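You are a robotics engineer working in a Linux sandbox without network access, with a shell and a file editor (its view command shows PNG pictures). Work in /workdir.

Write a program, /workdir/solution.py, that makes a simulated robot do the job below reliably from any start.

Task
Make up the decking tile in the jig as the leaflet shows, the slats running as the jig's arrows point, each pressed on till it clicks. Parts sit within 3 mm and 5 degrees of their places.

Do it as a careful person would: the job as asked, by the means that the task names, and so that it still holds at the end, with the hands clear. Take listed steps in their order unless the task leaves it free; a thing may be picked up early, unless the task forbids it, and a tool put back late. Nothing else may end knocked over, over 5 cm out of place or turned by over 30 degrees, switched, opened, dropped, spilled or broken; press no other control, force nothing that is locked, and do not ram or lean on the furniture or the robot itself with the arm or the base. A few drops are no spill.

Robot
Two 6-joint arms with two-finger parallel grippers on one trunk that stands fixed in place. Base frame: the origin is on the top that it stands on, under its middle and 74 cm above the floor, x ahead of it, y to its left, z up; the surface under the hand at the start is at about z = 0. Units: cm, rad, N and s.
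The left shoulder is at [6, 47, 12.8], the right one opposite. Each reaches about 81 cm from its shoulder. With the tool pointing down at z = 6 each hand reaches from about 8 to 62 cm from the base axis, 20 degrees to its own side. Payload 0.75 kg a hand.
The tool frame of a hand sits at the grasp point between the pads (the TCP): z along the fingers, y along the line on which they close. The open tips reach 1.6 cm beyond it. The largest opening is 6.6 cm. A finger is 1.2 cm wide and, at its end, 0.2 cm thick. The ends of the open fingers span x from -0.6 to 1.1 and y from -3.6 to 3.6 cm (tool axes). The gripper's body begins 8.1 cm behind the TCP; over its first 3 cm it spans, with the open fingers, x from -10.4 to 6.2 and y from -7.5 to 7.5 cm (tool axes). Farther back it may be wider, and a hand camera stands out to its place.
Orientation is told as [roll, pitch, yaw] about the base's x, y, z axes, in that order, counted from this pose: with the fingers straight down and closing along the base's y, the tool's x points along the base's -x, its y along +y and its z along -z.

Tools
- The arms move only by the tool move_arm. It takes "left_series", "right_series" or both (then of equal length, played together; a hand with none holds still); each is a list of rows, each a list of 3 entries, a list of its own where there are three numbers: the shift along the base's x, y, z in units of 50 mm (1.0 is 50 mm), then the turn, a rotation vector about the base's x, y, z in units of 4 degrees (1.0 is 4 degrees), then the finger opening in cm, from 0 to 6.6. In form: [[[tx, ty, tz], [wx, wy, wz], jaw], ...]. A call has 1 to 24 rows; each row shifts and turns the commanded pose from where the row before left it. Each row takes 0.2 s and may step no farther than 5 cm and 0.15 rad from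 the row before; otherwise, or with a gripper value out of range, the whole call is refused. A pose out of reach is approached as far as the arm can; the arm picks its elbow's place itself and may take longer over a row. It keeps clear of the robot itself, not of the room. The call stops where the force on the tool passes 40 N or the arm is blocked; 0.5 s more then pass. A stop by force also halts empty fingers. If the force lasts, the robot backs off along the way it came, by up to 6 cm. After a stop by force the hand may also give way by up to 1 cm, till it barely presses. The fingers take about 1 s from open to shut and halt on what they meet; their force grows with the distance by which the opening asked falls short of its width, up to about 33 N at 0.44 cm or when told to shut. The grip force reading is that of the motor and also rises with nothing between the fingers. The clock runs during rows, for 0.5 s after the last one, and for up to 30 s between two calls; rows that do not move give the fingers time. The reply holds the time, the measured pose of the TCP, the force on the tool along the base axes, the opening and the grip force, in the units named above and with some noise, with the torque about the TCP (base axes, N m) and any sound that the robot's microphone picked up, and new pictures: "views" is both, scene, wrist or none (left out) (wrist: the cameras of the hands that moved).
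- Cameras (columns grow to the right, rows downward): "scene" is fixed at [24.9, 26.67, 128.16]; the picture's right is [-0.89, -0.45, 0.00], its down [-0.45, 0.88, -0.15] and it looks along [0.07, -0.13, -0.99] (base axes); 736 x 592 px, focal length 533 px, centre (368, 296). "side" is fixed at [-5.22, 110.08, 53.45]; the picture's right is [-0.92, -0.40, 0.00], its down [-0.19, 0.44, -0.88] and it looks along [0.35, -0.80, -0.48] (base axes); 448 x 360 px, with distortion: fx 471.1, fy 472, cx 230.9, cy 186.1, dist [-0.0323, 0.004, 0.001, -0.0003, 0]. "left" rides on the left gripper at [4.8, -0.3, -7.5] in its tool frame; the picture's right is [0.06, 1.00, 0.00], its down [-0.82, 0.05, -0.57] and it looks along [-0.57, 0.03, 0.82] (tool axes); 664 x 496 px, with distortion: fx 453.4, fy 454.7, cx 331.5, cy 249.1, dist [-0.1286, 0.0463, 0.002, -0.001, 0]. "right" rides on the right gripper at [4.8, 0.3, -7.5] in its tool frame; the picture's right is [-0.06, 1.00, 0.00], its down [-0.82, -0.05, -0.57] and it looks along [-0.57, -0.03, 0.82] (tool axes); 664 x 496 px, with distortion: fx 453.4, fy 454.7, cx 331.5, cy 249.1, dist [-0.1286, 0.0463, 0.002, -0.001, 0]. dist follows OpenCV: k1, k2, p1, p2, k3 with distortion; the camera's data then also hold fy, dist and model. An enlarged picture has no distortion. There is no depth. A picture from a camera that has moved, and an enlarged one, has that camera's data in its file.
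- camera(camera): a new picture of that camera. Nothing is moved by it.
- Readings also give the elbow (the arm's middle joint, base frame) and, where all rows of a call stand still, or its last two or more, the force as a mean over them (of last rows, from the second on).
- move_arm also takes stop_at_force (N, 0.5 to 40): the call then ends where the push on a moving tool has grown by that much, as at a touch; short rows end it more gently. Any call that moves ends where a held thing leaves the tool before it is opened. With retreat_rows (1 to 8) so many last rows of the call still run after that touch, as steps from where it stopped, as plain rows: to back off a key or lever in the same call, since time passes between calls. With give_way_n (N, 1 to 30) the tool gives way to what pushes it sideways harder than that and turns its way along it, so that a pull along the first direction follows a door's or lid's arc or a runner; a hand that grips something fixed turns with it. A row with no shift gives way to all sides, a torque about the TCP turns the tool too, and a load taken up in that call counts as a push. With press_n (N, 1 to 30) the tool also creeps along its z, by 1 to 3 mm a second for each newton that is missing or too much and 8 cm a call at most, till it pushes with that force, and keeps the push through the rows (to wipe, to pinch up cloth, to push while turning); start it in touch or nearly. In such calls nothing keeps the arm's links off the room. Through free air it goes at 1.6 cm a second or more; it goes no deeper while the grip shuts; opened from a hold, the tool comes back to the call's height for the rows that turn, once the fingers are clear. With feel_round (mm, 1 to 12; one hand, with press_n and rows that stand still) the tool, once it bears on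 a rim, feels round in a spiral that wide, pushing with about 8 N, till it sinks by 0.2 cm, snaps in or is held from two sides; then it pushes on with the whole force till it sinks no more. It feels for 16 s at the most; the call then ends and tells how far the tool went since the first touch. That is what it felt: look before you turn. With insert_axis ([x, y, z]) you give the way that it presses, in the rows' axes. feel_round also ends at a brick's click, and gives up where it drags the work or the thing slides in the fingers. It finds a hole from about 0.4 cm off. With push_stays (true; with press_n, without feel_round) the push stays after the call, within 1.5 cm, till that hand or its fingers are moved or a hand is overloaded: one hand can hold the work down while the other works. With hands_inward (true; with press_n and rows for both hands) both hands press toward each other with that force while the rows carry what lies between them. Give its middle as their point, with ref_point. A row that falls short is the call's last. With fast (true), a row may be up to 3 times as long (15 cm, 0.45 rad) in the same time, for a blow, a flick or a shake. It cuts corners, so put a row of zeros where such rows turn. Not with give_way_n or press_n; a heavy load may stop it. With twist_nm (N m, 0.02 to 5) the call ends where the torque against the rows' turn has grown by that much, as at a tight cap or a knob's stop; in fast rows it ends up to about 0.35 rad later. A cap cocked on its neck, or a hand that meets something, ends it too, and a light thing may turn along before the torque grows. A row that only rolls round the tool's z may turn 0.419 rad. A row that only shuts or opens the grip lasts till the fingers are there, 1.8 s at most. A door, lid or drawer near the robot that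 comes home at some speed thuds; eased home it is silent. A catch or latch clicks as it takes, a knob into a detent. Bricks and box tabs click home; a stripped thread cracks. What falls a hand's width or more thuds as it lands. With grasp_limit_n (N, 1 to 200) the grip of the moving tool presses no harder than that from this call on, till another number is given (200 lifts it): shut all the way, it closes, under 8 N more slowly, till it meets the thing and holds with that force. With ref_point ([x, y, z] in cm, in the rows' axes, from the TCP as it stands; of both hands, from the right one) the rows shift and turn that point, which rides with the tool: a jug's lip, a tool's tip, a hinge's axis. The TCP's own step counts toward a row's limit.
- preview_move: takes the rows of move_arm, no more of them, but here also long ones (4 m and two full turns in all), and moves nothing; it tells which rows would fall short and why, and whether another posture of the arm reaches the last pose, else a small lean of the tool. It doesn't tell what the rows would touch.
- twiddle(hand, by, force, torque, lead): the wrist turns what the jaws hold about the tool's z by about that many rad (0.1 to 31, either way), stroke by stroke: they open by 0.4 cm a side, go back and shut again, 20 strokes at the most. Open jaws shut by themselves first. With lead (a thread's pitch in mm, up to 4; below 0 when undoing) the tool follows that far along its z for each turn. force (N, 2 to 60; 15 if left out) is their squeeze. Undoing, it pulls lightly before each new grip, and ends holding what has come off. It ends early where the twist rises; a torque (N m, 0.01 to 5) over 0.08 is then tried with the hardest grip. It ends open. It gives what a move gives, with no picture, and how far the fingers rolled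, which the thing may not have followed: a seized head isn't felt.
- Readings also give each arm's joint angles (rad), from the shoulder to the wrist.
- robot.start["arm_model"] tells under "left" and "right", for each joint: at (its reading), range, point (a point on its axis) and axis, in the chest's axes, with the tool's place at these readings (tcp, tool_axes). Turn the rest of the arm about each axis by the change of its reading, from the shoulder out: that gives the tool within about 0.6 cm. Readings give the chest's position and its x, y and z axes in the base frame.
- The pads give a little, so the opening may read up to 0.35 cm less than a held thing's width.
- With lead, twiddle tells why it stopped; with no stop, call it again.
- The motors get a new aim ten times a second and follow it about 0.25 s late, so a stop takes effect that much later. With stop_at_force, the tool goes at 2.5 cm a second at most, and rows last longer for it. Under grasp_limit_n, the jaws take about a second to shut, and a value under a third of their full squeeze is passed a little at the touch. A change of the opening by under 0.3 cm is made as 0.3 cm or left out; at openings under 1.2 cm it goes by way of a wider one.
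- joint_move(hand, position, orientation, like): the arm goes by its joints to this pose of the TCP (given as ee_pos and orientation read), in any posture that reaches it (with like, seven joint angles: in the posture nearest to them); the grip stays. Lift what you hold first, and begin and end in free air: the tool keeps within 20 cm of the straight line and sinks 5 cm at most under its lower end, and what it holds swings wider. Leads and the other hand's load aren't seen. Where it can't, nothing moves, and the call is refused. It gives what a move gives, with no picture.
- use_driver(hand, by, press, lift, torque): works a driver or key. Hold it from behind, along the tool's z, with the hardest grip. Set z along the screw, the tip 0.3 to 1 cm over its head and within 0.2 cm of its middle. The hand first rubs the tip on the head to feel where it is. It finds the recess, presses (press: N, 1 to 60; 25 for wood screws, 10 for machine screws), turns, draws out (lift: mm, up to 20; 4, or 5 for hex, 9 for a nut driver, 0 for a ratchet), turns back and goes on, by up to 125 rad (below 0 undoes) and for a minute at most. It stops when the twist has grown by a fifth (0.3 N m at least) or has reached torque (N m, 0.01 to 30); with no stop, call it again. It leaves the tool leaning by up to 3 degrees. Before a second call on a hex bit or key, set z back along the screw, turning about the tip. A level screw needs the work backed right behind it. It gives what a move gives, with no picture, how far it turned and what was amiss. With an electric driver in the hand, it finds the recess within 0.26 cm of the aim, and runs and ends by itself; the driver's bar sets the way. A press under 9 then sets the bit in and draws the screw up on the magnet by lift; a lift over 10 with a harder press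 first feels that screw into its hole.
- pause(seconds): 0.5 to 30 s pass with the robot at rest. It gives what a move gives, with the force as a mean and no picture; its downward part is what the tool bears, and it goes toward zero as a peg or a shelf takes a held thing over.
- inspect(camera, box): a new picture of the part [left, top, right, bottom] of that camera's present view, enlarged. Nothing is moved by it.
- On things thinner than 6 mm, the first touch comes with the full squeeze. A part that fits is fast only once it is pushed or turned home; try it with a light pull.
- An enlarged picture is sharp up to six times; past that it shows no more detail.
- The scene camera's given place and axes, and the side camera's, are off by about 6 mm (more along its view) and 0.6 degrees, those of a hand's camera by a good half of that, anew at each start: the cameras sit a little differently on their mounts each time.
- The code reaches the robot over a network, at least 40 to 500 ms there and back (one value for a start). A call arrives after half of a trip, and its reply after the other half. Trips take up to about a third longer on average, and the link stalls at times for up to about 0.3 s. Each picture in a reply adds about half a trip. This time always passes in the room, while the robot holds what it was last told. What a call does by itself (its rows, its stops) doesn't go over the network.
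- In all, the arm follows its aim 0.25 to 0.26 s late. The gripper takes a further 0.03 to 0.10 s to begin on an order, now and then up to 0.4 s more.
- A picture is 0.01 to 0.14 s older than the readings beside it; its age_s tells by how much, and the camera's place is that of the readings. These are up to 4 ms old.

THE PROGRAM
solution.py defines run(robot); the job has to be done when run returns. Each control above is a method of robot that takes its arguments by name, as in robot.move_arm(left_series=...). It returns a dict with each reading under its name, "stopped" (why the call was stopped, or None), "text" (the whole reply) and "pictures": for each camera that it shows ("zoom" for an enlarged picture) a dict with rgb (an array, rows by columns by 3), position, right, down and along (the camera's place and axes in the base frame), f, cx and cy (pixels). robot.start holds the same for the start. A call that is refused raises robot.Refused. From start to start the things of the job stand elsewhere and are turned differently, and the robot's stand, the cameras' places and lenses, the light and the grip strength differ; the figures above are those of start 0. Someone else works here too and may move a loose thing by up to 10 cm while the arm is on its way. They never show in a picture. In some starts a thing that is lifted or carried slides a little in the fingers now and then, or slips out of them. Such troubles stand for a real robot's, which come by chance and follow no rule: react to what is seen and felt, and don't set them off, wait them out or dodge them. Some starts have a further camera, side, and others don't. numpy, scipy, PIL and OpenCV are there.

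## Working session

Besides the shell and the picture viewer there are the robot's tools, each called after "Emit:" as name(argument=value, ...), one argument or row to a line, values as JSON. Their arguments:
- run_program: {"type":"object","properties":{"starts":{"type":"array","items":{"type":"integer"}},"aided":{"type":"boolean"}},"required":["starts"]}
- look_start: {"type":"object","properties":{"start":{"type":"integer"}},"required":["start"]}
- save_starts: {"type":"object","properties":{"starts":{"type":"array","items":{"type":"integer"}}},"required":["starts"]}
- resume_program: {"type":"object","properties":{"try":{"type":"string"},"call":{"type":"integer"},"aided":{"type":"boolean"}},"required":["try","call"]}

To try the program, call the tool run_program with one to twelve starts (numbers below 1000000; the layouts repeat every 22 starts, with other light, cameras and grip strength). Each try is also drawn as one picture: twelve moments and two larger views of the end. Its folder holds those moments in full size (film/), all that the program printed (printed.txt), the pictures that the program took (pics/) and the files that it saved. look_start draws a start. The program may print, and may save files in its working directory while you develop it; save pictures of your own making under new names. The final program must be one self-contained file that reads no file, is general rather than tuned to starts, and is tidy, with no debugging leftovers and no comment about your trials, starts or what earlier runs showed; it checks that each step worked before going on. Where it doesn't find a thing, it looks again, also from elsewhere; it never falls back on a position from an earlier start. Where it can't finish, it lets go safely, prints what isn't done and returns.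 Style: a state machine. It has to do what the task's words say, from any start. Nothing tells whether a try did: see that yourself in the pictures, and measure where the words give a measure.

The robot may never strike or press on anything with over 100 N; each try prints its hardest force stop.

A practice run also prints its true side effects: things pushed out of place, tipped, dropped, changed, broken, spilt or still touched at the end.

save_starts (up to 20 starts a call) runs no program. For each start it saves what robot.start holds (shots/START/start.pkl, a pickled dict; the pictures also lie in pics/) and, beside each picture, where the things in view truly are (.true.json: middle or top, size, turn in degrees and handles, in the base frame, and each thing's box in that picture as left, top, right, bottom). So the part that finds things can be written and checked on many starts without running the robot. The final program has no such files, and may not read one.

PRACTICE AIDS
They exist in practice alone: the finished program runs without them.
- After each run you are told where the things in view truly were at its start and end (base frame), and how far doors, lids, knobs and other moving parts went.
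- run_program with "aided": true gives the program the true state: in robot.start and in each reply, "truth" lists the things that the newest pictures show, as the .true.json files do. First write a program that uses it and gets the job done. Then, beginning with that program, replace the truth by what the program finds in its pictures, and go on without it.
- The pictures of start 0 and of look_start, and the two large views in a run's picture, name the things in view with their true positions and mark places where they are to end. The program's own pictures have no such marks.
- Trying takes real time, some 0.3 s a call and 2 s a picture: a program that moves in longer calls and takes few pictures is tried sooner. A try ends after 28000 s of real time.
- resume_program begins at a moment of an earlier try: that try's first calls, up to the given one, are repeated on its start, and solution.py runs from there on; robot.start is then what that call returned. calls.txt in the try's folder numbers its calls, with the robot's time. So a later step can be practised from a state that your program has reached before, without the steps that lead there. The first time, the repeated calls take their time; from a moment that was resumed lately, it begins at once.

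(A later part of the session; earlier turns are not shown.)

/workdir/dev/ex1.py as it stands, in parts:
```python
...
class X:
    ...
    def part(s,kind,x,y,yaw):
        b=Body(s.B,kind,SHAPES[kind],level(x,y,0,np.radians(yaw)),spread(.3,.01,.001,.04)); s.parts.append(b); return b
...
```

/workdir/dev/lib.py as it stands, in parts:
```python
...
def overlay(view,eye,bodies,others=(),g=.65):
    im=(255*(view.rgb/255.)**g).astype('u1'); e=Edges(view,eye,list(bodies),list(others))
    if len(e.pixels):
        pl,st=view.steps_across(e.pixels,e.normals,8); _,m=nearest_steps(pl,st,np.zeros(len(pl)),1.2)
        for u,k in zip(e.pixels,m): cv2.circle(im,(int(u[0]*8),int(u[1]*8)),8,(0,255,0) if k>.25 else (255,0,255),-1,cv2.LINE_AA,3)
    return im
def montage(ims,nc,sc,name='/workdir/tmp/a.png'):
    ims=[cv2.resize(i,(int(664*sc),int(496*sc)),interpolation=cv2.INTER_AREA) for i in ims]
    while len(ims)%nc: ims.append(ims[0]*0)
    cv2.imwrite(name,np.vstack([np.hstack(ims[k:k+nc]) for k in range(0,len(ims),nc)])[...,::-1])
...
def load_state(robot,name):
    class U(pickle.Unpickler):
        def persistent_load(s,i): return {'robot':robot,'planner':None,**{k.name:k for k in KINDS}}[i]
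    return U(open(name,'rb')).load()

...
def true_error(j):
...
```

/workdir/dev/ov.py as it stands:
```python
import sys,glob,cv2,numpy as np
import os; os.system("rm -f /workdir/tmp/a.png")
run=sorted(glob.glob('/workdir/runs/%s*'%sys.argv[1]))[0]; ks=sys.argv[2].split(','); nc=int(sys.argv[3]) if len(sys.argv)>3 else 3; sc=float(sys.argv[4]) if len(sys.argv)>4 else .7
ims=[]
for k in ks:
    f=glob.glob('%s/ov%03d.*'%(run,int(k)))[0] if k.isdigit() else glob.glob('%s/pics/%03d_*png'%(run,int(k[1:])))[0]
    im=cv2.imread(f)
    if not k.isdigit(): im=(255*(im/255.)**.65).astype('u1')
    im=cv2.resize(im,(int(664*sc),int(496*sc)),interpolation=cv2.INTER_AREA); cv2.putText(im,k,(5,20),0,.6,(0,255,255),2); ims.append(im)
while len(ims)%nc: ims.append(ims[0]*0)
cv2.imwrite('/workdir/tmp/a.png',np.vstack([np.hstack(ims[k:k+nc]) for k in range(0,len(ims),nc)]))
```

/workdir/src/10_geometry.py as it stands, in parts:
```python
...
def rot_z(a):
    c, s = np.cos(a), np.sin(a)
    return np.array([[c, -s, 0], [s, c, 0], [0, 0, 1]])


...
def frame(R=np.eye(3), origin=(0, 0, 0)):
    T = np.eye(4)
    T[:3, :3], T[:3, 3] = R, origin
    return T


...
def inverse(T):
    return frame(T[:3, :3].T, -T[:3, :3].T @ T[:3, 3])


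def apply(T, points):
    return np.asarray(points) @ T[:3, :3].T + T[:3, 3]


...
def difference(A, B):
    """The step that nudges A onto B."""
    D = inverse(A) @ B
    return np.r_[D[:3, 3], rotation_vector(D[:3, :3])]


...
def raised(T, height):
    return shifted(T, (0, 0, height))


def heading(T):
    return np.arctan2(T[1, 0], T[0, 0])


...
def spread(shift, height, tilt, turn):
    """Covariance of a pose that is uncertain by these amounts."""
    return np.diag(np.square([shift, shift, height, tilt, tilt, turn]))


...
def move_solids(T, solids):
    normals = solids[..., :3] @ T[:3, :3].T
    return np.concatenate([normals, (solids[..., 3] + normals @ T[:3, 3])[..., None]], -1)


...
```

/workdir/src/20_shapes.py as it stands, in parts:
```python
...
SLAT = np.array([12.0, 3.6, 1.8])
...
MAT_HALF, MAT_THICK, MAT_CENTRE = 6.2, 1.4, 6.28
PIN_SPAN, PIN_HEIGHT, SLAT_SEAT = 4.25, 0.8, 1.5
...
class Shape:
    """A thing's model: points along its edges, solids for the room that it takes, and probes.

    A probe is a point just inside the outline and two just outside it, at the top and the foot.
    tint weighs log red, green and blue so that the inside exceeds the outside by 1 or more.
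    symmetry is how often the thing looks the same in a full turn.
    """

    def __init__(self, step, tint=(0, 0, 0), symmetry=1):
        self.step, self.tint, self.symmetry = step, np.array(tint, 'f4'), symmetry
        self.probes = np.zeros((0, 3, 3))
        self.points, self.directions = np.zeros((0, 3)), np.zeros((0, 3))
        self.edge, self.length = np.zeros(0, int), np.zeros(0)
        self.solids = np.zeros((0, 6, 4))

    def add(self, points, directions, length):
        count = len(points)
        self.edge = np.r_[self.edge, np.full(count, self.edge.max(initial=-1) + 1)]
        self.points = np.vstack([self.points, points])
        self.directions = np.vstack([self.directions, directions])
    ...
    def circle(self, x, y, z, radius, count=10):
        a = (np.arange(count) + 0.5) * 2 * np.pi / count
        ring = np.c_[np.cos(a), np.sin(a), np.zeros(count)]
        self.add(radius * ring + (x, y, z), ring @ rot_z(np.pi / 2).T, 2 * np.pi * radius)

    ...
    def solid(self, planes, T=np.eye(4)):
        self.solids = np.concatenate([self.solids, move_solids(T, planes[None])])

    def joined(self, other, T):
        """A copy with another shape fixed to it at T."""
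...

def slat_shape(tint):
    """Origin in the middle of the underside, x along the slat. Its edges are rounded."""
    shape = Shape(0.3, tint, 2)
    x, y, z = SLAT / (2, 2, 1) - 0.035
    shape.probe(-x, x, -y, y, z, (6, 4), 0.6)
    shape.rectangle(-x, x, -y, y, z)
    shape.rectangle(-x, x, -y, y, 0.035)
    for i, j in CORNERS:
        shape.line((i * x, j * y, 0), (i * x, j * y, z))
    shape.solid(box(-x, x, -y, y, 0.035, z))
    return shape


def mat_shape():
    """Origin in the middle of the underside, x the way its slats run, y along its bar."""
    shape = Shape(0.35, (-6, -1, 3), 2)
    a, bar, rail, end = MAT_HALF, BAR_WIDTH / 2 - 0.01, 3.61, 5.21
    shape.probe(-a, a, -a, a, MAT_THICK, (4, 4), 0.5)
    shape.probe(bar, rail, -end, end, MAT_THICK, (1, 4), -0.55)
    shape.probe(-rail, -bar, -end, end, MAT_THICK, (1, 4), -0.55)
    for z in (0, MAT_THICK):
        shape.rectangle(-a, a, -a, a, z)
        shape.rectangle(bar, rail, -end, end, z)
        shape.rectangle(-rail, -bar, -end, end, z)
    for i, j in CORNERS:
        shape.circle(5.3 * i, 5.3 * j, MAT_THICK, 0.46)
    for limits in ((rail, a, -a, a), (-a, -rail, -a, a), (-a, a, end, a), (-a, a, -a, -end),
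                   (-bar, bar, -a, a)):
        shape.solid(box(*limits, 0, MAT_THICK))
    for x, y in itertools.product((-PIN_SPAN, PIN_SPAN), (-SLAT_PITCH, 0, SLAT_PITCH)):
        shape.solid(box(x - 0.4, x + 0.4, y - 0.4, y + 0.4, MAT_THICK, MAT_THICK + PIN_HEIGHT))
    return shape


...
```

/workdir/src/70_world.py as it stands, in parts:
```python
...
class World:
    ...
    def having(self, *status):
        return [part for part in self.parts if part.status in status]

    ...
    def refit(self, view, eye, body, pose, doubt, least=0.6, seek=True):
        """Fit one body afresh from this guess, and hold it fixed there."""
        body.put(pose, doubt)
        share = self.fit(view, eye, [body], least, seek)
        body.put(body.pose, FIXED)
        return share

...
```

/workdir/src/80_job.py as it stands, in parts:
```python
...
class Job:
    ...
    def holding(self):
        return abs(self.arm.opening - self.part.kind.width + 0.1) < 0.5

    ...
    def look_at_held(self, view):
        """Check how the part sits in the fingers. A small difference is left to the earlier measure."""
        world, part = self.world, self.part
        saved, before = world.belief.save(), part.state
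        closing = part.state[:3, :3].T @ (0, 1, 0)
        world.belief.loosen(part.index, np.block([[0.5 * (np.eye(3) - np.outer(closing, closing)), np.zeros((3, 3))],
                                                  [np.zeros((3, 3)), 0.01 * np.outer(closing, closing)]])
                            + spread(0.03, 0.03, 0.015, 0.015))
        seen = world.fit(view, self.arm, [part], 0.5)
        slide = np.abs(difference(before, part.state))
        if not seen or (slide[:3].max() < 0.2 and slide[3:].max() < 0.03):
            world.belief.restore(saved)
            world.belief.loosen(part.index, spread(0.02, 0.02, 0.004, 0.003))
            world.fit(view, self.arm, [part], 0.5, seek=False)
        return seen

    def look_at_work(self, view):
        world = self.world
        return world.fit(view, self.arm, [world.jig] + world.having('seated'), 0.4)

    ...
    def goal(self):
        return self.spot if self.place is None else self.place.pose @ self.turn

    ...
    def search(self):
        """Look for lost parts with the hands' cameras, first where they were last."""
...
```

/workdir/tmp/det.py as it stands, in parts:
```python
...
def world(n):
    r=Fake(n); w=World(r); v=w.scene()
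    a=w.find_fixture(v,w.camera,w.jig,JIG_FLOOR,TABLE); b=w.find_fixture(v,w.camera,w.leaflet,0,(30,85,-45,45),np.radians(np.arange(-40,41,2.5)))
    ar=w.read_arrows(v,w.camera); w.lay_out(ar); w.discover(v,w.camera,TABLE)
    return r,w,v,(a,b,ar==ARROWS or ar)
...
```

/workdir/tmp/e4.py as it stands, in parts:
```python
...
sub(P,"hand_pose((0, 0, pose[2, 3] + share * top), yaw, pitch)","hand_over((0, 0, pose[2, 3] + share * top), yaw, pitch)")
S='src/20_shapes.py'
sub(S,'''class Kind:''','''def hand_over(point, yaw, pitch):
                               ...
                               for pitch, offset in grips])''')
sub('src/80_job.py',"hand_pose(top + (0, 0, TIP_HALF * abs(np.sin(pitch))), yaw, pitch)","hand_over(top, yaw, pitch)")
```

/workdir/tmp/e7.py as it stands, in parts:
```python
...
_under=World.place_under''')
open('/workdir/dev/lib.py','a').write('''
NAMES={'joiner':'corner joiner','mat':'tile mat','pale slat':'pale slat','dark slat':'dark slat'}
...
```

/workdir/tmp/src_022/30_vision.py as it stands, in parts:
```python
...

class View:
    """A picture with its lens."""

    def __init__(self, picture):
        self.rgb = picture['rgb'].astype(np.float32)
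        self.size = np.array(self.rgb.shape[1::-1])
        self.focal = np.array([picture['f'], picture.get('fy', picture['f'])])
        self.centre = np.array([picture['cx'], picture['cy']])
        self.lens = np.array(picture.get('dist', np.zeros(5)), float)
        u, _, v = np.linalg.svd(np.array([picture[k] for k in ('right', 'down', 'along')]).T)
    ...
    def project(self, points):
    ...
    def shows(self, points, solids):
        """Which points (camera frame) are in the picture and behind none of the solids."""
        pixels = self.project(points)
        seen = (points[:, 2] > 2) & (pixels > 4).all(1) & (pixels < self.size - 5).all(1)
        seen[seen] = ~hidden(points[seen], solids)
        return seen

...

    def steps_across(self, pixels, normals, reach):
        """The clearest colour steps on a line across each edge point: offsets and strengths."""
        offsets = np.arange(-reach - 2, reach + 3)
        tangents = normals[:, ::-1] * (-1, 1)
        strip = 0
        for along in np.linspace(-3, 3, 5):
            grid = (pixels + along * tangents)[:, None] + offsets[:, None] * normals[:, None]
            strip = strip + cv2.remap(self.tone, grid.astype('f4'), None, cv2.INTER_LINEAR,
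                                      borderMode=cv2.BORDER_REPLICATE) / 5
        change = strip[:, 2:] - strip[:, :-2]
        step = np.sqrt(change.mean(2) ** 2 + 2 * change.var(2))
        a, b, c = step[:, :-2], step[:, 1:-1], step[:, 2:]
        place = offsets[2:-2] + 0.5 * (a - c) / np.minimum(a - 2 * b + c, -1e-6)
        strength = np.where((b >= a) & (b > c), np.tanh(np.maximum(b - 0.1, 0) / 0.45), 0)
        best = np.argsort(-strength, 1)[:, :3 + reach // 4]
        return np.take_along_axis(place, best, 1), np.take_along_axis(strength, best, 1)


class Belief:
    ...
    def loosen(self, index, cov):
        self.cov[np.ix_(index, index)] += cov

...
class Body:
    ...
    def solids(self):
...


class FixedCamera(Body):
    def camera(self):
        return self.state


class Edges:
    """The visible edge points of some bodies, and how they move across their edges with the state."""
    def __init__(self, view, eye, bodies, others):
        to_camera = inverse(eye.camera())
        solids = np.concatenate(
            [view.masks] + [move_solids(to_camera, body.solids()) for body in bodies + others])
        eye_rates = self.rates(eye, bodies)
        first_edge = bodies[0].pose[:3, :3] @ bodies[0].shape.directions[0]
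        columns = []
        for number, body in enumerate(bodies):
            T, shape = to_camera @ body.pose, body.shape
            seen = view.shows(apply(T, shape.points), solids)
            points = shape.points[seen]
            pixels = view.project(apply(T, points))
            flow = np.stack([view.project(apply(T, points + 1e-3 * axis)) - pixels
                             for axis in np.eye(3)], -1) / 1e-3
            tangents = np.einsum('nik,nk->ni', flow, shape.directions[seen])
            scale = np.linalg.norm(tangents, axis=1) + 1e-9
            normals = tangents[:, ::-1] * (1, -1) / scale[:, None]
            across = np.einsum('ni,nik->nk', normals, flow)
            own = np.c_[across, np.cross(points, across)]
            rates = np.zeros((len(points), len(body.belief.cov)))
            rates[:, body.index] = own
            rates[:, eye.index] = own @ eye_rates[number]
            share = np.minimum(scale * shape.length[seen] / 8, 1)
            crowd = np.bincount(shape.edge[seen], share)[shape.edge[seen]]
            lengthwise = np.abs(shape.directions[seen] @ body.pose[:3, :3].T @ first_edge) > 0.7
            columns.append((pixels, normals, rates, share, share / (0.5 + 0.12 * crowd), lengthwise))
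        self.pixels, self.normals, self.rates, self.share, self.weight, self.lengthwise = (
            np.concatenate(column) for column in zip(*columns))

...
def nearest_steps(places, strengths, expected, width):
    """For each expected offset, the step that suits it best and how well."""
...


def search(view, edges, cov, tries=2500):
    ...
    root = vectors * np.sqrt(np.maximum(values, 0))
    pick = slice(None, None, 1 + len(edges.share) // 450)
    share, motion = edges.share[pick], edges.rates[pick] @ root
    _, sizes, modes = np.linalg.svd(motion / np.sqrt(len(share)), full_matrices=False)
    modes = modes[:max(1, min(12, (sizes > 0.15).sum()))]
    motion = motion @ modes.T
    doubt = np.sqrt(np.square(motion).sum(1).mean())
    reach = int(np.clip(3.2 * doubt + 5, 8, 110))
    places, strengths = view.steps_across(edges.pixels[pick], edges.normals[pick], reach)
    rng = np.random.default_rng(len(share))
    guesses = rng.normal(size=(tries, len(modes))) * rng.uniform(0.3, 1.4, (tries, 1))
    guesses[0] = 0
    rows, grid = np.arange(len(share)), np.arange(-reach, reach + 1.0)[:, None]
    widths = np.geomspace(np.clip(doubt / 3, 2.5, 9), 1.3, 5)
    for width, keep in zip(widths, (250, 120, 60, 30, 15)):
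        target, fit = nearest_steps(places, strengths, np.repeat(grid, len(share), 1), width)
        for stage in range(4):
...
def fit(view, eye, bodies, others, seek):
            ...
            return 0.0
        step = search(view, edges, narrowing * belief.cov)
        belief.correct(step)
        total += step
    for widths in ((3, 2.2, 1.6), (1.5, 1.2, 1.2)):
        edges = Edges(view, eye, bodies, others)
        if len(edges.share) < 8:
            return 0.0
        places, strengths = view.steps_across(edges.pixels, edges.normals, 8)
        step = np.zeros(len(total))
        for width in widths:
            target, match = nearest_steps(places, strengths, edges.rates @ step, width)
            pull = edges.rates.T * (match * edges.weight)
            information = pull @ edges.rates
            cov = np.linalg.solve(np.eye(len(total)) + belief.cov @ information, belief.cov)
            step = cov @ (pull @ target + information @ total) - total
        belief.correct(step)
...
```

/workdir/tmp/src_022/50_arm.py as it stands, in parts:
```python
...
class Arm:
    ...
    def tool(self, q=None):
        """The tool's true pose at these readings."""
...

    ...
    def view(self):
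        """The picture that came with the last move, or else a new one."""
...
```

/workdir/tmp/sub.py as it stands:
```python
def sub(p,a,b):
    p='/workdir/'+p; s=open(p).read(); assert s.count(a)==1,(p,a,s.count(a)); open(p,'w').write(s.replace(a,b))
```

```bash
cd /workdir; sed -n '258,280p' runs/024_start19/log.txt | cut -c1-200; grep -n -B12 -A3 "passed its limit" runs/024_start8/log.txt | cut -c1-200; cat runs/024_start*/log.txt | grep pressed | awk '{print $NF}' | sort | uniq -c; cat runs/024_start*/log.txt | grep pressed | awk 'NR%6==0'
```

```text
    ov95 #193  jig  0.84 [-0.2 0.1 0 0 0 -0.1]
    settle 0.5 in 0 [-1 0 1.8 -0.2 -0.2 -0.1]
    ov96 #194  pale8  1.00 [-0.1 0 0 -0.1 -0.1 -0.1]
    ov97 #194  pale8 tight 0.99 [0 0 0 -0.1 0 -0.1]
    ov98 #194  jig  0.82 [-0.1 0 0.4 0 0.1 0.1]
    settle 0.8 in 4 [0.1 -0.4 -1.2 -0.7 -0.1 0.2]
    release at [-0.1 0.4 6.8 0.7 0.1 0.2] TRUE[0 0 7 0] F [-1.5, 3.3, 1.1] held 3.53 mat [0 1.4 0.1]
    grip 5.0 -> 5.0
CHECK #200 t=458 call=430 sim=504
    ov99 #200  jig  0.83 [-0.4 -0.2 0.1 -0.1 0 0.1]
    ov100 #200  pale8  1.00 [1.1 0.3 0.5 0.1 -0.4 -0.5]
    lies [-1.1 -0.3 2 -0.1 0.4 -0.5] TRUE[0 0 1 0] OK
PRESS #200 t=459 call=430 sim=504
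    #203 stopped in row 5 (left hand): the force on the tool passed its limit at 40 N (the readings are from after the stop) heard: snap
    pressed 26 [0.6 -1.5 18.1] [-1.9, 2.3, 3.0] True
SURVEY #204 t=463 call=435 sim=511
PLAN #207 t=468 call=439 sim=520
  == pale7 [50.2 -22.4 0 177.8 0] right pitch -30 off [-1.5 0 0.6] 
APPROACH #207 t=469 call=439 sim=520
    ov101 #209  pale7  0.98 [5.3 0.3 0.5 0 0.3 0]
GRIP #209 t=475 call=445 sim=529
    settle 0.7 in 1 [-0.3 0 -0.5 0.1 0.5 -0.2]
    grip 0 -> 3.53
427-    settle 0.2 in 2 [-0.1 -0.3 -0.1 -0.4 -0.1 0.4]
428-    ov151 #318  pale8  1.00 [0 0 0.1 0.1 0 0]
429-    ov152 #318  pale8 tight 1.00 [0 0 0.1 0 0 0]
430-    ov153 #318  jig  0.96 [-0.2 -0.1 0.1 0.1 0 0]
431-    settle 0.7 in 2 [0.2 -0.6 0.2 -0.1 -0.4 0]
432-    release at [0.2 -0.6 8.2 -0.1 -0.4 0] TRUE[1 0 8 0] F [-3.8, 4.2, -0.3] held 3.52 mat [1.2 -0.1 -0.2]
433-    grip 5.0 -> 5.02
434-CHECK #322 t=721 call=680 sim=795
435-    ov154 #322  jig  0.78 [0.3 -1 0.1 -0.3 0 0.4]
436-    ov155 #322  pale8  1.00 [-1.1 0.2 0.8 -0.3 -0.4 -0.2]
437-    lies [-1.1 0.2 2.3 -0.3 -0.4 -0.2] TRUE[-1 0 1 0] OK
438-PRESS #322 t=721 call=680 sim=795
439:    #325 stopped in row 4 (left hand): the force on the tool passed its limit at 40 N (the readings are from after the stop) heard: snap
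440-    pressed 26 [-2.6 0.7 18.7] [-1.6, 2.0, 2.7] True
441-SURVEY #326 t=726 call=685 sim=802
442-PLAN #329 t=731 call=689 sim=811
      3 False
     95 True
    pressed 26 [6 -5 18.2] [2.1, -0.8, 27.6] True
    pressed 26 [9.2 -4.7 19.8] [0.3, -3.3, 27.6] True
    pressed 26 [5.8 -6.2 20.4] [-0.2, -3.5, 28.6] True
    pressed 26 [1.4 2.9 17.6] [-1.9, -2.1, 28.5] True
    pressed 26 [3.2 0.9 18.6] [-5.6, -3.9, 29.8] True
    pressed 26 [7.5 -4 20.3] [-1.0, -4.1, 28.6] True
    pressed 26 [3.8 -4.4 18.5] [-0.8, -3.2, 29.2] True
    pressed 26 [4 -1.3 19.4] [-3.0, -7.1, 28.4] True
    pressed 26 [2.3 -4.3 18.9] [-3.2, -4.3, 28.8] True
    pressed 26 [0.6 -1.5 18.1] [-1.9, 2.3, 3.0] True
    pressed 26 [-2.9 -1.5 18.2] [-1.5, 4.8, 30.8] True
    pressed 26 [1.2 -0.8 17.5] [-4.6, 5.6, 29.1] True
    pressed 26 [0.3 -0.8 17.7] [-4.3, 4.5, 29.0] True
    pressed 26 [0.6 4.9 17.9] [-2.7, -4.2, 29.3] True
    pressed 26 [7.2 -3.4 19.1] [-1.6, -2.7, 26.1] True
    pressed 26 [2.9 3.7 18] [-2.6, -2.9, 32.0] True
```

```bash
cd /workdir; for r in runs/02[2-4]_start*; do awk -v R=$r '/==/{g=$0} /^SEAT|^SET_DOWN/{s=1} /^CHECK|^SURVEY|^PLAN/{s=0} s&&/ov[0-9]+ #[0-9]+ +(mat|pale|dark|joiner)[0-9]+  /{ split($0,a,"["); split(a[2],b," "); if (b[3]<-2.5) {sub(/.*\] (left|right)/,"",g); print R, $3, "[" a[2], g}}' $r/log.txt; done | sed 's/runs\///' | cut -c1-120
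```

```text
022_start2 dark9 [1.4 0 -3.1 -0.1 -4.7 -0.1]  pitch 0 off [0 0 0.6] 
023_start0 mat3 [0.2 0.2 -3.2 -0.4 0 0]  pitch 0 off [0 0 0.3] 
023_start3 pale8 [-0.4 0 -2.8 -0.1 -0.1 -0.1]  pitch 10 off [0 0 0.4] 
024_start1 pale7 [0.1 -0.1 -2.9 -0.2 -0.3 0]  pitch 10 off [0 0 0.4] 
024_start1 dark15 [0.6 0.1 -6.1 -0.5 -2.3 -0.3]  pitch 20 off [0 0 0.9] 
024_start1 dark14 [-0.3 0 -3.8 0.1 0 -0.3]  pitch 0 off [0 0 0.8] 
024_start1 dark13 [2 -0.4 -2.9 0.2 0 -0.2]  pitch 20 off [0 0 0.9] 
024_start1 dark13 [2.8 0 -3.1 1.2 1.1 -0.3]  pitch 20 off [0 0 0.9] PERCHED
024_start11 mat3 [0.2 -0.3 -6 -0.4 -0.7 0]  pitch 10 off [0 0 0.4] 
024_start11 dark16 [-0.5 0 -4.6 0 0.8 0]  pitch -20 off [0 0 0.9] 
024_start14 pale5 [-0.3 0.1 -5 0.3 -0.2 -0.1]  pitch 0 off [0 0 0.4] 
024_start16 pale5 [-0.2 0 -2.8 0 -0.1 0]  pitch 0 off [0 0 0.4] 
024_start18 mat2 [-0.1 0.2 -6.9 -1.6 0 -0.1]  pitch 0 off [0 0 0.3] 
024_start18 pale6 [-1 -0.1 -4.7 -0.1 -0.3 0.1]  pitch 0 off [0 0 0.4] 
024_start18 dark12 [-0.1 -0.1 -4.8 -0.2 0.7 0]  pitch 0 off [0 0 0.8] 
024_start18 dark15 [0 0.1 -3.2 0.5 0.2 0]  pitch 0 off [0 0 0.8] 
024_start4 mat2 [-0.3 -0.7 -4.2 0.5 0.4 -0.2]  pitch 0 off [0 0 0.3] 
024_start4 pale5 [-1.3 -0.2 -4 -0.2 -1.1 0.2]  pitch 10 off [0 0 0.4] 
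024_start4 pale6 [-1.6 -0.1 -5.2 0.6 -4.1 -0.5]  pitch -38 off [0 0 0.7] 
024_start4 dark12 [-0.1 0.5 -2.8 0.3 3.2 -0.4]  pitch -20 off [0 0 0.9] PERCHED
024_start6 mat3 [0 -0.3 -3.5 0.1 0.8 0.1]  pitch 0 off [0 0 0.3] 
024_start6 pale7 [1.5 0.3 -6.6 -0.2 1 -0.2]  pitch 0 off [0 0 0.4] 
024_start6 dark10 [0.2 -0.7 -3.7 0.1 -0.3 -0.1]  pitch 0 off [0 0 0.8] 
024_start8 mat4 [0.1 10.6 -5.5 2 -0.3 0.3]  pitch 10 off [0 0 0.4] 
```

```bash
cd /workdir; python - <<'E'
import glob,re,collections
n=collections.Counter(); d=collections.Counter()
for r in sorted(glob.glob('runs/02[2-4]_start*')):
    k=None; out=[]
    for l in open(r+'/log.txt'):
        m=re.match(r'  == ([a-z]+)',l)
        if m: k=m[1]
        if l.startswith('CARRY'): n[k]+=1; out.append(k[0])
        if re.search(r'!! (CARRY|SEAT) -> SURVEY',l): d[k]+=1; out.append('!')
        m=re.match(r' +ov\d+ #\d+ +(mat|pale|dark|joiner)\d+  [\d.]+ \[(\S+) (\S+) (\S+)',l)
        if m and out and float(m[4])<-2.5 and st in('SEAT','SET_DOWN'): out.append('v')
        if l[0].isupper(): st=l.split()[0]
    print(r,''.join(out))
print(n,d)
E
```

```text
runs/022_start2 jmmmmmpppppdvdddddddd
runs/023_start0 jmmvmmpppppddddd!dddd
runs/023_start3 jmmmmppp!pp!pppvddddddddddddd
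runs/024_start1 jmmmmppppvppdddvdvdddd!dvdv
runs/024_start11 jmmvmmp!ppppddddddvdd!dd
runs/024_start14 jjmmmmmpvpp!ppddddddddd
runs/024_start16 jmmmmpvppp!ppdddddddd
runs/024_start18 jmvmm!mmppvp!pp!pd!dddvdvddddd
runs/024_start19 jmmmmpppppddddddddddd
runs/024_start4 jmmvmmpvppppvpddddddddddddddvd
runs/024_start5 jmmmmmmmm
runs/024_start6 j!jmmmvmpppvpppdvdddddddddddd
runs/024_start8 j!jmmmmvmmmmmppppp!
Counter({'dark': 117, 'pale': 68, 'mat': 64, 'joiner': 16}) Counter({'pale': 8, 'dark': 4, 'joiner': 2, 'mat': 1})
```

```bash
cd /workdir; sed -n '/#41[0-9]/,/#436/p' runs/024_start1/log.txt | cut -c1-130 | head -40; ls runs/024_start1/pics | awk -F_ '$1>=408 && $1<=440' | grep png | tr '\n' ' '
```

```text
PLAN #412 t=938 call=882 sim=1141
  == dark13 [13.3 -2.8 0 67 0] left pitch -30 off [0 0 1] 
APPROACH #412 t=939 call=882 sim=1141
    ov176 #414  dark13  0.98 [6.4 -0.9 -1 0 0 -0.1]
GRIP #414 t=946 call=888 sim=1155
    settle 0.7 in 0 [-0.1 0.2 0.5 0 0.1 -0.1]
    grip 0 -> 3.49
    ov177 #417  dark13  0.79 [-1.1 -1.2 -1 0 -0.1 -0.1]
    in hand [-1.9 0 -2 -0.2 0.4 -0.2]
CARRY #418 t=950 call=893 sim=1162
    #419 stopped in row 7 (left hand): the held thing left the tool
  !! CARRY -> SURVEY
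SURVEY #420 t=954 call=896 sim=1166
PLAN #423 t=960 call=902 sim=1177
  == dark13 [15.9 -2.2 0 67.8 0] left pitch 20 off [0 0 0.9] 
APPROACH #423 t=961 call=902 sim=1177
    ov178 #426  dark13  1.00 [2.2 -0.9 -0.4 0 0 0.5]
GRIP #426 t=969 call=909 sim=1193
    settle 1.0 in 2 [-1.8 0.7 -0.1 0.6 1.4 -0.2]
    grip 0 -> 3.51
    ov179 #431  dark13  0.91 [0.4 -0.6 -0.7 0 0 0]
    in hand [-0.1 0.3 -0.7 0.9 -1.7 -0.3]
CARRY #432 t=974 call=915 sim=1202
    to [47.7 4 2.9 90.4 0.2]
SEAT #433 t=979 call=919 sim=1206
    ov180 #433  dark13  1.00 [-2.4 0.3 3 -0.5 -0.5 0.1]
    ov181 #433  jig  0.90 [-0.5 -0.2 1.3 0.1 0.1 0]
    settle 0.6 in 0 [1.1 0.1 -1.1 -0.3 -0.3 0.2]
    ov182 #434  dark13  1.00 [2 -0.4 -2.9 0.2 0 -0.2]
    ov183 #434  jig  0.64 [-0.2 0 0.4 -0.1 -0.1 0]
    settle 1.5 in 4 [1.2 0.4 -1.6 0.4 0 0]
    release at [1.2 0.4 9.9 0.4 0 0] TRUE[3 0 9 0] F [-11.1, 8.9, -1.9] held 3.51 mat [-0.3 -0.4 0.1]
    grip 5.0 -> 5.0
CHECK #440 t=989 call=928 sim=1218
    ov184 #440  jig  0.61 [-0.2 -0.5 0.2 -0.1 0.1 0.1]
    ov185 #440  dark13  1.00 [1.1 2.2 7.6 -0.7 -0.1 -0.1]
    lies [1.1 2.2 9 -0.7 -0.1 -0.1] TRUE[2 1 7 0] NOT
  !! CHECK -> PLAN
PLAN #440 t=989 call=928 sim=1218
  == dark13 [47.5 4.1 3.8 90.4 0.9] left pitch 20 off [0 0 0.9] PERCHED
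408_left.png 409_left.png 414_left.png 422_scene.png 424_right.png 429_right.png 431_right.png 437_scene.png 440_left.png 
```

```bash
cd /workdir; python dev/ov.py 024_start1 176,178,179,180,185 3 0.7; python - <<'E'
import cv2,numpy as np
a=cv2.imread('tmp/a.png'); s=cv2.imread('runs/024_start1/pics/422_scene.png')
h,w=a.shape[0]//2,a.shape[1]//3
c=s[260:260+h//2,330:330+w//2]; c=cv2.resize(c,(w,h),interpolation=cv2.INTER_CUBIC); a[h:,2*w:3*w]=c
cv2.imwrite('tmp/a.png',a)
E
```

```text
(no output)
```

View /workdir/tmp/a.png

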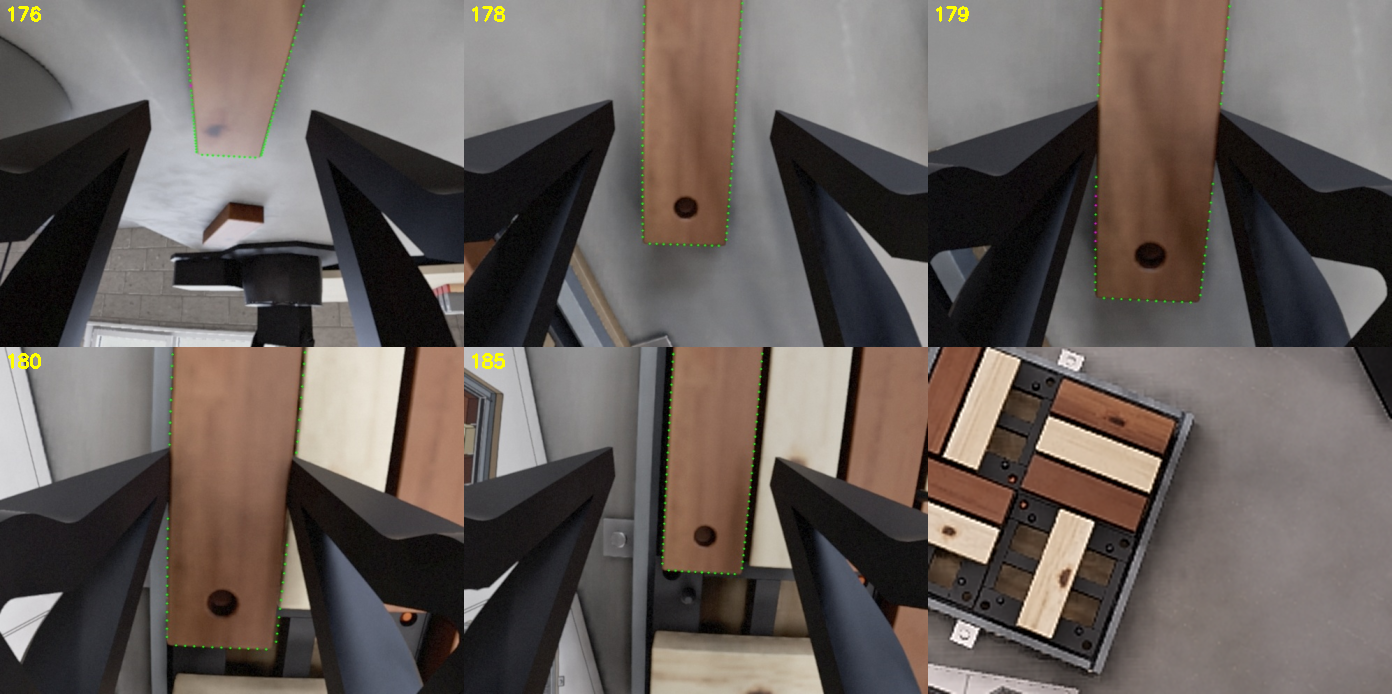

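```bash
cd /workdir; cp -r src tmp/src_024; cd tmp; cat > e1.py <<'E'
from sub import sub
sub('src/20_shapes.py','''    symmetry is how often the thing looks the same in a full turn.
    """

    def __init__(self, step, tint=(0, 0, 0), symmetry=1):
        self.step, self.tint, self.symmetry = step, np.array(tint, 'f4'), symmetry
''','''    symmetry is how often the thing looks the same in a full turn.
    The first so many edges (outline) run anticlockwise round a face of one colour.
    """

    def __init__(self, step, tint=(0, 0, 0), symmetry=1, outline=0):
        self.step, self.tint, self.symmetry, self.outline = step, np.array(tint, 'f4'), symmetry, outline
''')
sub('src/20_shapes.py','''def slat_shape(tint):
    """Origin in the middle of the underside, x along the slat. Its edges are rounded."""
    shape = Shape(0.3, tint, 2)
    x, y, z = SLAT / (2, 2, 1) - 0.035
''','''def slat_shape(tint, size=SLAT):
    """Origin in the middle of the underside, x along the slat. Its edges are rounded."""
    shape = Shape(0.3, tint, 2, 4)
    x, y, z = size / (2, 2, 1) - 0.035
''')
sub('src/20_shapes.py','''        shape.solid(box(x - 0.4, x + 0.4, y - 0.4, y + 0.4, MAT_THICK, MAT_THICK + PIN_HEIGHT))
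''','''        shape.circle(x, y, MAT_THICK + PIN_HEIGHT, 0.17, 6)
        shape.solid(box(x - 0.4, x + 0.4, y - 0.4, y + 0.4, MAT_THICK, MAT_THICK + PIN_HEIGHT))
''')
sub('src/30_vision.py','''    def steps_across(self, pixels, normals, reach):
        """The clearest colour steps on a line across each edge point: offsets and strengths."""
        offsets = np.arange(-reach - 2, reach + 3)
''','''    def hue(self, points):
        """The typical hue at these points (camera frame)."""
        columns, rows = self.project(points).astype(int).T
        return np.median(hue_of(self.tone[rows, columns]), 0) if len(points) else np.zeros(3)

    def steps_across(self, pixels, normals, hues, reach):
        """The clearest colour steps on a line across each edge point: offsets and strengths.

        Where a hue is given, only those count that have it on their inner side.
        """
        offsets = np.arange(-reach - 3, reach + 4)
''')
sub('src/30_vision.py','''        change = strip[:, 2:] - strip[:, :-2]
''','''        change = strip[:, 3:-1] - strip[:, 1:-3]
''')
sub('src/30_vision.py','''        place = offsets[2:-2] + 0.5 * (a - c) / np.minimum(a - 2 * b + c, -1e-6)
        strength = np.where((b >= a) & (b > c), np.tanh(np.maximum(b - 0.1, 0) / 0.45), 0)
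''','''        place = offsets[3:-3] + 0.5 * (a - c) / np.minimum(a - 2 * b + c, -1e-6)
        strength = np.where((b >= a) & (b > c), np.tanh(np.maximum(b - 0.1, 0) / 0.45), 0)
        likeness = (np.einsum('nkc,nc->nk', hue_of(strip[:, 6:]), hues) + 0.02) / (np.square(hues).sum(1)[:, None] + 0.02)
        strength *= np.clip((likeness - 0.25) / 0.25, 0, 1)
''')
sub('src/30_vision.py','''class View:
''','''def hue_of(tone):
    """Log red, green and blue, less their mean."""
    return 2 * (np.log(tone) - np.log(tone).mean(-1, keepdims=True))


class View:
''')
sub('src/30_vision.py','''            columns.append((pixels, normals, rates, share, share / (0.5 + 0.12 * crowd), lengthwise))
        self.pixels, self.normals, self.rates, self.share, self.weight, self.lengthwise = (
''','''            face = apply(T, shape.probes[:, 0])
            hues = np.outer(shape.edge[seen] < shape.outline, view.hue(face[view.shows(face, solids)]))
            columns.append((pixels, normals, hues, rates, share, share / (0.5 + 0.12 * crowd), lengthwise))
        self.pixels, self.normals, self.hues, self.rates, self.share, self.weight, self.lengthwise = (
''')
sub('src/30_vision.py','edges.pixels[pick], edges.normals[pick], reach)','edges.pixels[pick], edges.normals[pick], edges.hues[pick], reach)')
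sub('src/30_vision.py','view.steps_across(edges.pixels, edges.normals, 8)','view.steps_across(edges.pixels, edges.normals, edges.hues, 8)')
sub('dev/lib.py','view.steps_across(e.pixels,e.normals,8)','view.steps_across(e.pixels,e.normals,e.hues,8)')
sub('src/80_job.py','''        closing = part.state[:3, :3].T @ (0, 1, 0)
        world.belief.loosen(part.index, np.block([[0.5 * (np.eye(3) - np.outer(closing, closing)), np.zeros((3, 3))],
                                                  [np.zeros((3, 3)), 0.01 * np.outer(closing, closing)]])
                            + spread(0.03, 0.03, 0.015, 0.015))
''','''        pivot = np.r_[0, 0, 0, part.state[1, :3]]  # a part that slides sinks, and turns about the line of the grip
        world.belief.loosen(part.index, spread(0.06, 0.55, 0.015, 0.012) + 0.04 ** 2 * np.outer(pivot, pivot))
''')
E
python e1.py; cat > ld.py <<'E'
import sys; sys.path.insert(0,'/workdir/dev')
import os; os.environ['OMP_NUM_THREADS']=os.environ['OPENBLAS_NUM_THREADS']='1'
import lib
from lib import *
def load(f):
    j,h=load_state(None,f); w=j.world
    for b in (w.jig,w.leaflet): b.shape.outline=0
    for p in w.parts: p.shape=p.kind.shape
    for p in w.having('clicked'): p.place.base.shape=p.place.base.shape.joined(p.shape,p.place.offset)
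    return j,h
E
cat > t1.py <<'E'
from ld import *
fs=sorted(glob.glob('/workdir/runs/024_start4/lu*.pkl'),key=lambda f:int(f.split('lu')[1][:-4]))
j,h=load(fs[0]); w=j.world; a=j.arm; v=a.view(); j.look_at_held(v); j.look_at_work(v)
im=overlay(v,a,[w.jig]+w.having('seated'),[j.part])
ims=[im]
j,h=load(fs[3]); w=j.world; a=j.arm; v=a.view(); j.look_at_held(v); j.look_at_work(v)
ims.append(overlay(v,a,[w.jig]+w.having('seated'),[j.part]))
montage(ims,2,1.3)
E
python t1.py
```

```text
(no output)
```

View /workdir/tmp/a.png

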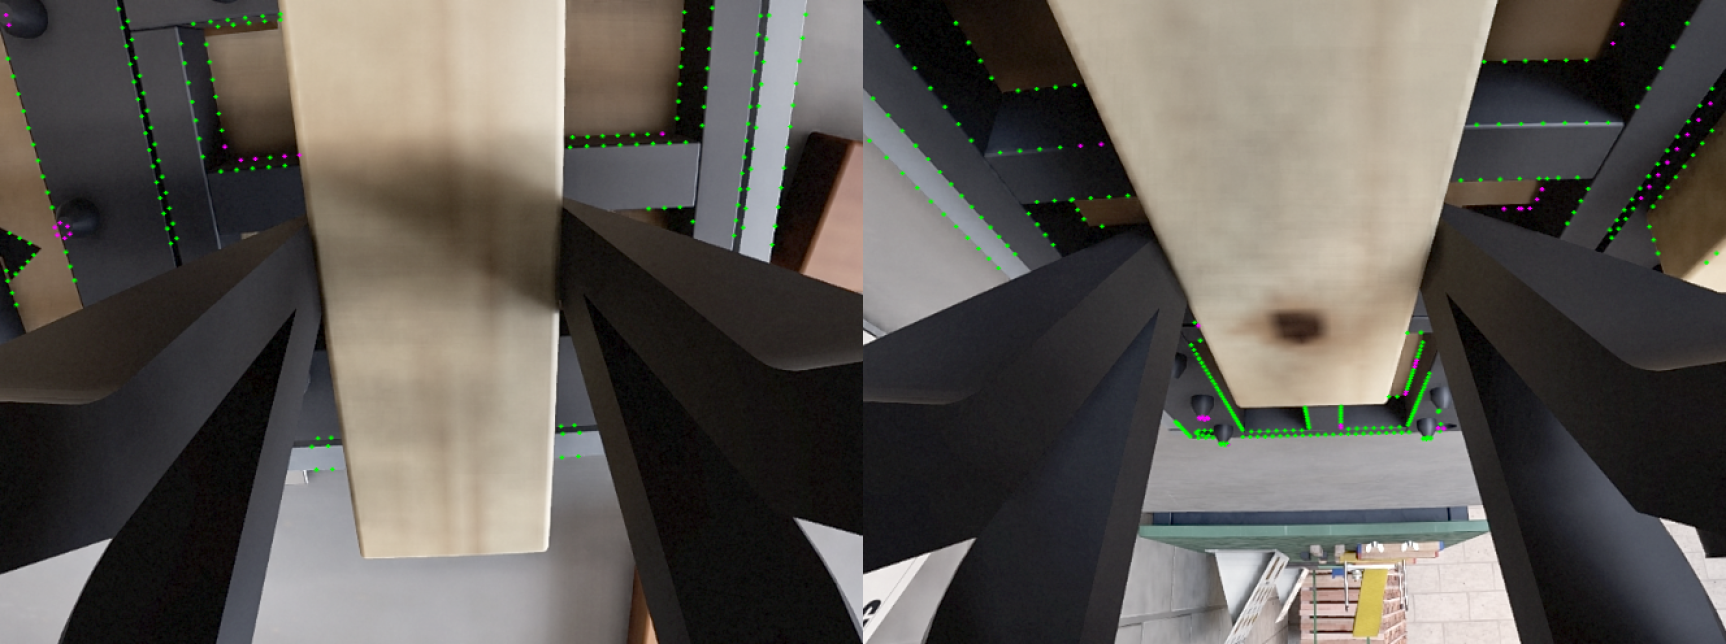

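```bash
cd /workdir/tmp; cat > t2.py <<'E'
from ld import *
fs=sorted(glob.glob('/workdir/runs/024_start*/ch*.pkl'))[::3]
res={}
for f in fs:
    j,h=load(f); w=j.world; a=j.arm; v=a.view(); j.look_at_work(v)
    mats=[p for p in w.having('seated') if p.kind is MAT]
    for z in (1.95,2.0,2.05,2.1,2.15,2.2):
        for r in (.11,.14,.17,.2,.23):
            s=Shape(1)
            for x,y in itertools.product((-PIN_SPAN,PIN_SPAN),(-SLAT_PITCH,0,SLAT_PITCH)): s.circle(x,y,z,r,8)
            for m in mats:
                T=inverse(a.camera())@m.pose; P=apply(T,s.points)
                sol=[v.masks]+[move_solids(inverse(a.camera()),b.solids()) for b in w.having('clicked','loose')]
                ok=v.shows(P,np.concatenate(sol))&(P[:,2]<15)
                if not ok.any(): continue
                u=v.project(P[ok]); t=v.project(apply(T,(s.points+1e-3*s.directions)[ok]))-u; n=t[:,::-1]*(1,-1)/np.linalg.norm(t,axis=1)[:,None]
                pl,st=v.steps_across(u,n,np.zeros((len(u),3)),8); _,mt=nearest_steps(pl,st,np.zeros(len(pl)),1.2)
                res.setdefault((z,r),[]).extend(mt)
for z in (1.95,2.0,2.05,2.1,2.15,2.2): print(z,[round(np.mean(res[z,r]),2) for r in (.11,.14,.17,.2,.23)],len(res[z,.2]))
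E
python t2.py
```

```text
1.95 [np.float64(0.24), np.float64(0.24), np.float64(0.2), np.float64(0.19), np.float64(0.23)] 81
2.0 [np.float64(0.23), np.float64(0.26), np.float64(0.27), np.float64(0.27), np.float64(0.3)] 81
2.05 [np.float64(0.21), np.float64(0.3), np.float64(0.34), np.float64(0.34), np.float64(0.34)] 84
2.1 [np.float64(0.24), np.float64(0.35), np.float64(0.4), np.float64(0.36), np.float64(0.34)] 88
2.15 [np.float64(0.28), np.float64(0.38), np.float64(0.4), np.float64(0.37), np.float64(0.33)] 92
2.2 [np.float64(0.26), np.float64(0.36), np.float64(0.38), np.float64(0.35), np.float64(0.3)] 94
```

```bash
cd /workdir/tmp; python - <<'E'
from sub import sub
sub('src/20_shapes.py','''        shape.circle(x, y, MAT_THICK + PIN_HEIGHT, 0.17, 6)
''','')
E
cat > t3.py <<'E'
from ld import *
def est(j):
    D=j.goal(); d=difference(D,j.part.pose); R=rot_z(heading(j.arm.tool()@frame(DOWN))).T@D[:3,:3]
    return np.r_[10*R@d[:3],np.degrees(d[5])]
E=[]
for f in sorted(glob.glob('/workdir/runs/024_start*/lu*.pkl')):
    j,h=load(f)
    if h<2 or not j.holding(): continue
    w=j.world; a=j.arm; b=j.part.state; v=a.view(); s=j.look_at_held(v); s2=j.look_at_work(v); t=true_error(j)
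    if t is None: continue
    e=t-est(j); E.append(e)
    if abs(e[0]-.8)>2 or abs(e[1])>1.6 or abs(e[2])>2 or not s or not s2: print(f[18:],j.part.kind.name,j.part.perched,'%.2f %.2f'%(s,s2),fmt(mm(difference(b,j.part.state))),'err',fmt(e))
E=np.array(E); print(len(E),np.median(E,0),E.std(0))
for f in sorted(glob.glob('/workdir/runs/024_start*/ch*.pkl')):
    j,h=load(f); w=j.world; a=j.arm; v=a.view(); j.look_at_work(v)
    s=w.refit(v,a,j.part,raised(j.goal(),.15),spread(0.25, 0.35, 0.05, 0.035), 0.5); t=true_error(j)
    if t is None: continue
    e=t-est(j)
    if abs(e[0]-.8)>2 or abs(e[1])>1.6 or abs(e[2]+1.3)>1.6 or not s: print(f[18:],j.part.kind.name,'%.2f'%s,'true',fmt(t),'est',fmt(est(j)))
E
python t3.py
```

```text
start1/lu450.pkl dark slat True 0.69 0.90 [0.4 -0.3 -0.9 -0.2 -0.6 -0.1] err [1.9 0.3 -2.2 0.2]
start16/lu251.pkl pale slat False 1.00 0.81 [0.2 0.1 0.1 0 0 0] err [-1.9 -1.1 0.3 0]
start16/lu465.pkl dark slat False 0.96 0.89 [-0.2 0 0.4 0 -0.3 0] err [-1.5 -0.1 1.1 0.6]
start18/lu471.pkl dark slat False 0.00 0.98 [0 0 0 0 0 0] err [0.8 0.5 1.1 0.2]
start4/lu333.pkl dark slat False 0.95 0.93 [0.6 0.6 -1.8 0 -1.7 0.4] err [-1.5 -1.1 2.9 -0.4]
start4/lu373.pkl dark slat False 0.94 0.95 [-0.1 0 -0.2 0 0.1 0] err [-1.8 0.1 2 0.4]
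start4/lu505.pkl dark slat True 0.78 0.98 [0.5 -0.1 2.3 -0.1 -2.1 0.2] err [-15.2 -0.2 -0.2 -1]
start4/lu523.pkl dark slat True 0.00 0.87 [0 0 0 0 0 0] err [-18.2 -1 2.6 0]
start4/lu562.pkl dark slat True 1.00 0.93 [-0.1 0.4 -2.8 0.3 3.2 -0.3] err [-2.3 0.5 1.4 0.4]
start4/lu591.pkl dark slat False 0.83 0.70 [0.2 0.1 0.1 0.3 -0.1 0] err [-1.5 0.3 1 0.1]
start6/lu211.pkl pale slat False 0.98 0.86 [0 0.1 0 0.2 0.2 -0.1] err [-1.3 0.2 1.3 -0.1]
start6/lu400.pkl dark slat False 0.97 0.96 [-0.2 0.1 0.1 -0.1 0 0.2] err [-2.7 0.7 1.4 -0.7]
start6/lu437.pkl dark slat False 0.97 0.90 [0.4 -0.2 0.2 -0.2 0.2 0.5] err [-2.3 -0.1 1.7 -0.3]
start6/lu477.pkl dark slat False 0.94 0.65 [-0.4 0 0.1 0.1 -0.5 0.3] err [-1.3 0.5 2.3 -0.4]
93 [ 0.76 -0.01  0.04 -0.09] [2.72 0.47 0.92 0.33]
start1/ch456.pkl dark slat 0.81 true [1.1 4 7 0] est [0.8 2.9 12 -0.1]
start14/ch317.pkl dark slat 1.00 true [-1 0 1 0] est [-1.6 2.6 3.1 -0.2]
start14/ch385.pkl dark slat 0.99 true [-5 0 7 0] est [0.4 0.1 7.6 0.1]
start14/ch424.pkl dark slat 1.00 true [-1 0 1 0] est [-2.5 -1.8 1.8 0.6]
start18/ch372.pkl dark slat 1.00 true [0 0 1 0] est [-1.4 -2.5 3 -0.3]
start19/ch437.pkl dark slat 1.00 true [-1 0 1 0] est [-1.1 2.4 2.7 0.1]
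start4/ch314.pkl dark slat 0.96 true [1 0 1 0] est [-0.9 3 1.2 0.7]
start4/ch416.pkl dark slat 1.00 true [0 0 1 0] est [-1.2 -2.6 2.7 0.1]
start4/ch496.pkl dark slat 0.90 true [-10 -0.1 7 0] est [2.7 0.4 6.3 -0.1]
start4/ch512.pkl dark slat 0.91 true [-12.1 3.7 7 0] est [2.4 4 5.3 0.3]
start4/ch566.pkl dark slat 1.00 true [0 0 1 0] est [2.9 -1 -1.9 -0.3]
start6/ch279.pkl dark slat 0.99 true [0 0 1 0] est [1.6 -0.7 -1.1 0.4]
start6/ch531.pkl dark slat 1.00 true [0 0 1 0] est [-2 -0.7 4.3 -0.1]
```

```bash
cd /workdir/tmp; cat > t4.py <<'E'
from ld import *
ims=[]
for f in sys.argv[1:]:
    j,h=load('/workdir/runs/024_start'+f+'.pkl'); w=j.world; a=j.arm; v=a.view(); j.look_at_work(v)
    s=w.refit(v,a,j.part,raised(j.goal(),.15),spread(0.25, 0.35, 0.05, 0.035), 0.5)
    e=Edges(v,a,[j.part],[]); k=np.flatnonzero(~e.lengthwise)[5]
    print(e.hues[k]); print(np.array([np.r_[v.rgb[tuple((e.pixels[k]+o*e.normals[k]).round().astype(int)[::-1])]] for o in range(-4,20,3)]).astype(int).tolist())
    ims.append(overlay(v,a,[j.part],[]))
montage(ims,3,.85)
E
python t4.py 14/ch385 4/ch496 4/ch566 14/ch317 4/ch314 6/ch531
```

```text
[ 0.38 -0.03 -0.34]
[[118, 80, 56], [70, 41, 28], [5, 0, 0], [4, 2, 2], [2, 2, 2], [2, 2, 0], [4, 0, 0], [111, 77, 57]]
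[ 0.32 -0.05 -0.27]
[[120, 84, 64], [86, 56, 42], [25, 10, 4], [5, 0, 0], [5, 3, 1], [4, 1, 1], [5, 1, 2], [2, 1, 1]]
[ 0.33 -0.06 -0.27]
[[1, 2, 0], [18, 6, 0], [116, 77, 64], [115, 75, 61], [111, 72, 60], [108, 70, 57], [108, 70, 58], [106, 69, 55]]
[ 0.42 -0.06 -0.37]
[[47, 45, 45], [58, 42, 36], [140, 85, 63], [135, 79, 56], [132, 78, 54], [136, 82, 59], [133, 79, 56], [134, 80, 56]]
[ 0.36 -0.05 -0.32]
[[93, 98, 109], [138, 111, 104], [101, 65, 50], [104, 69, 52], [105, 69, 54], [108, 71, 54], [108, 70, 54], [109, 71, 54]]
[ 0.45 -0.07 -0.38]
[[2, 0, 0], [29, 9, 1], [111, 64, 45], [118, 65, 43], [120, 67, 46], [118, 64, 45], [118, 66, 45], [120, 66, 46]]
```

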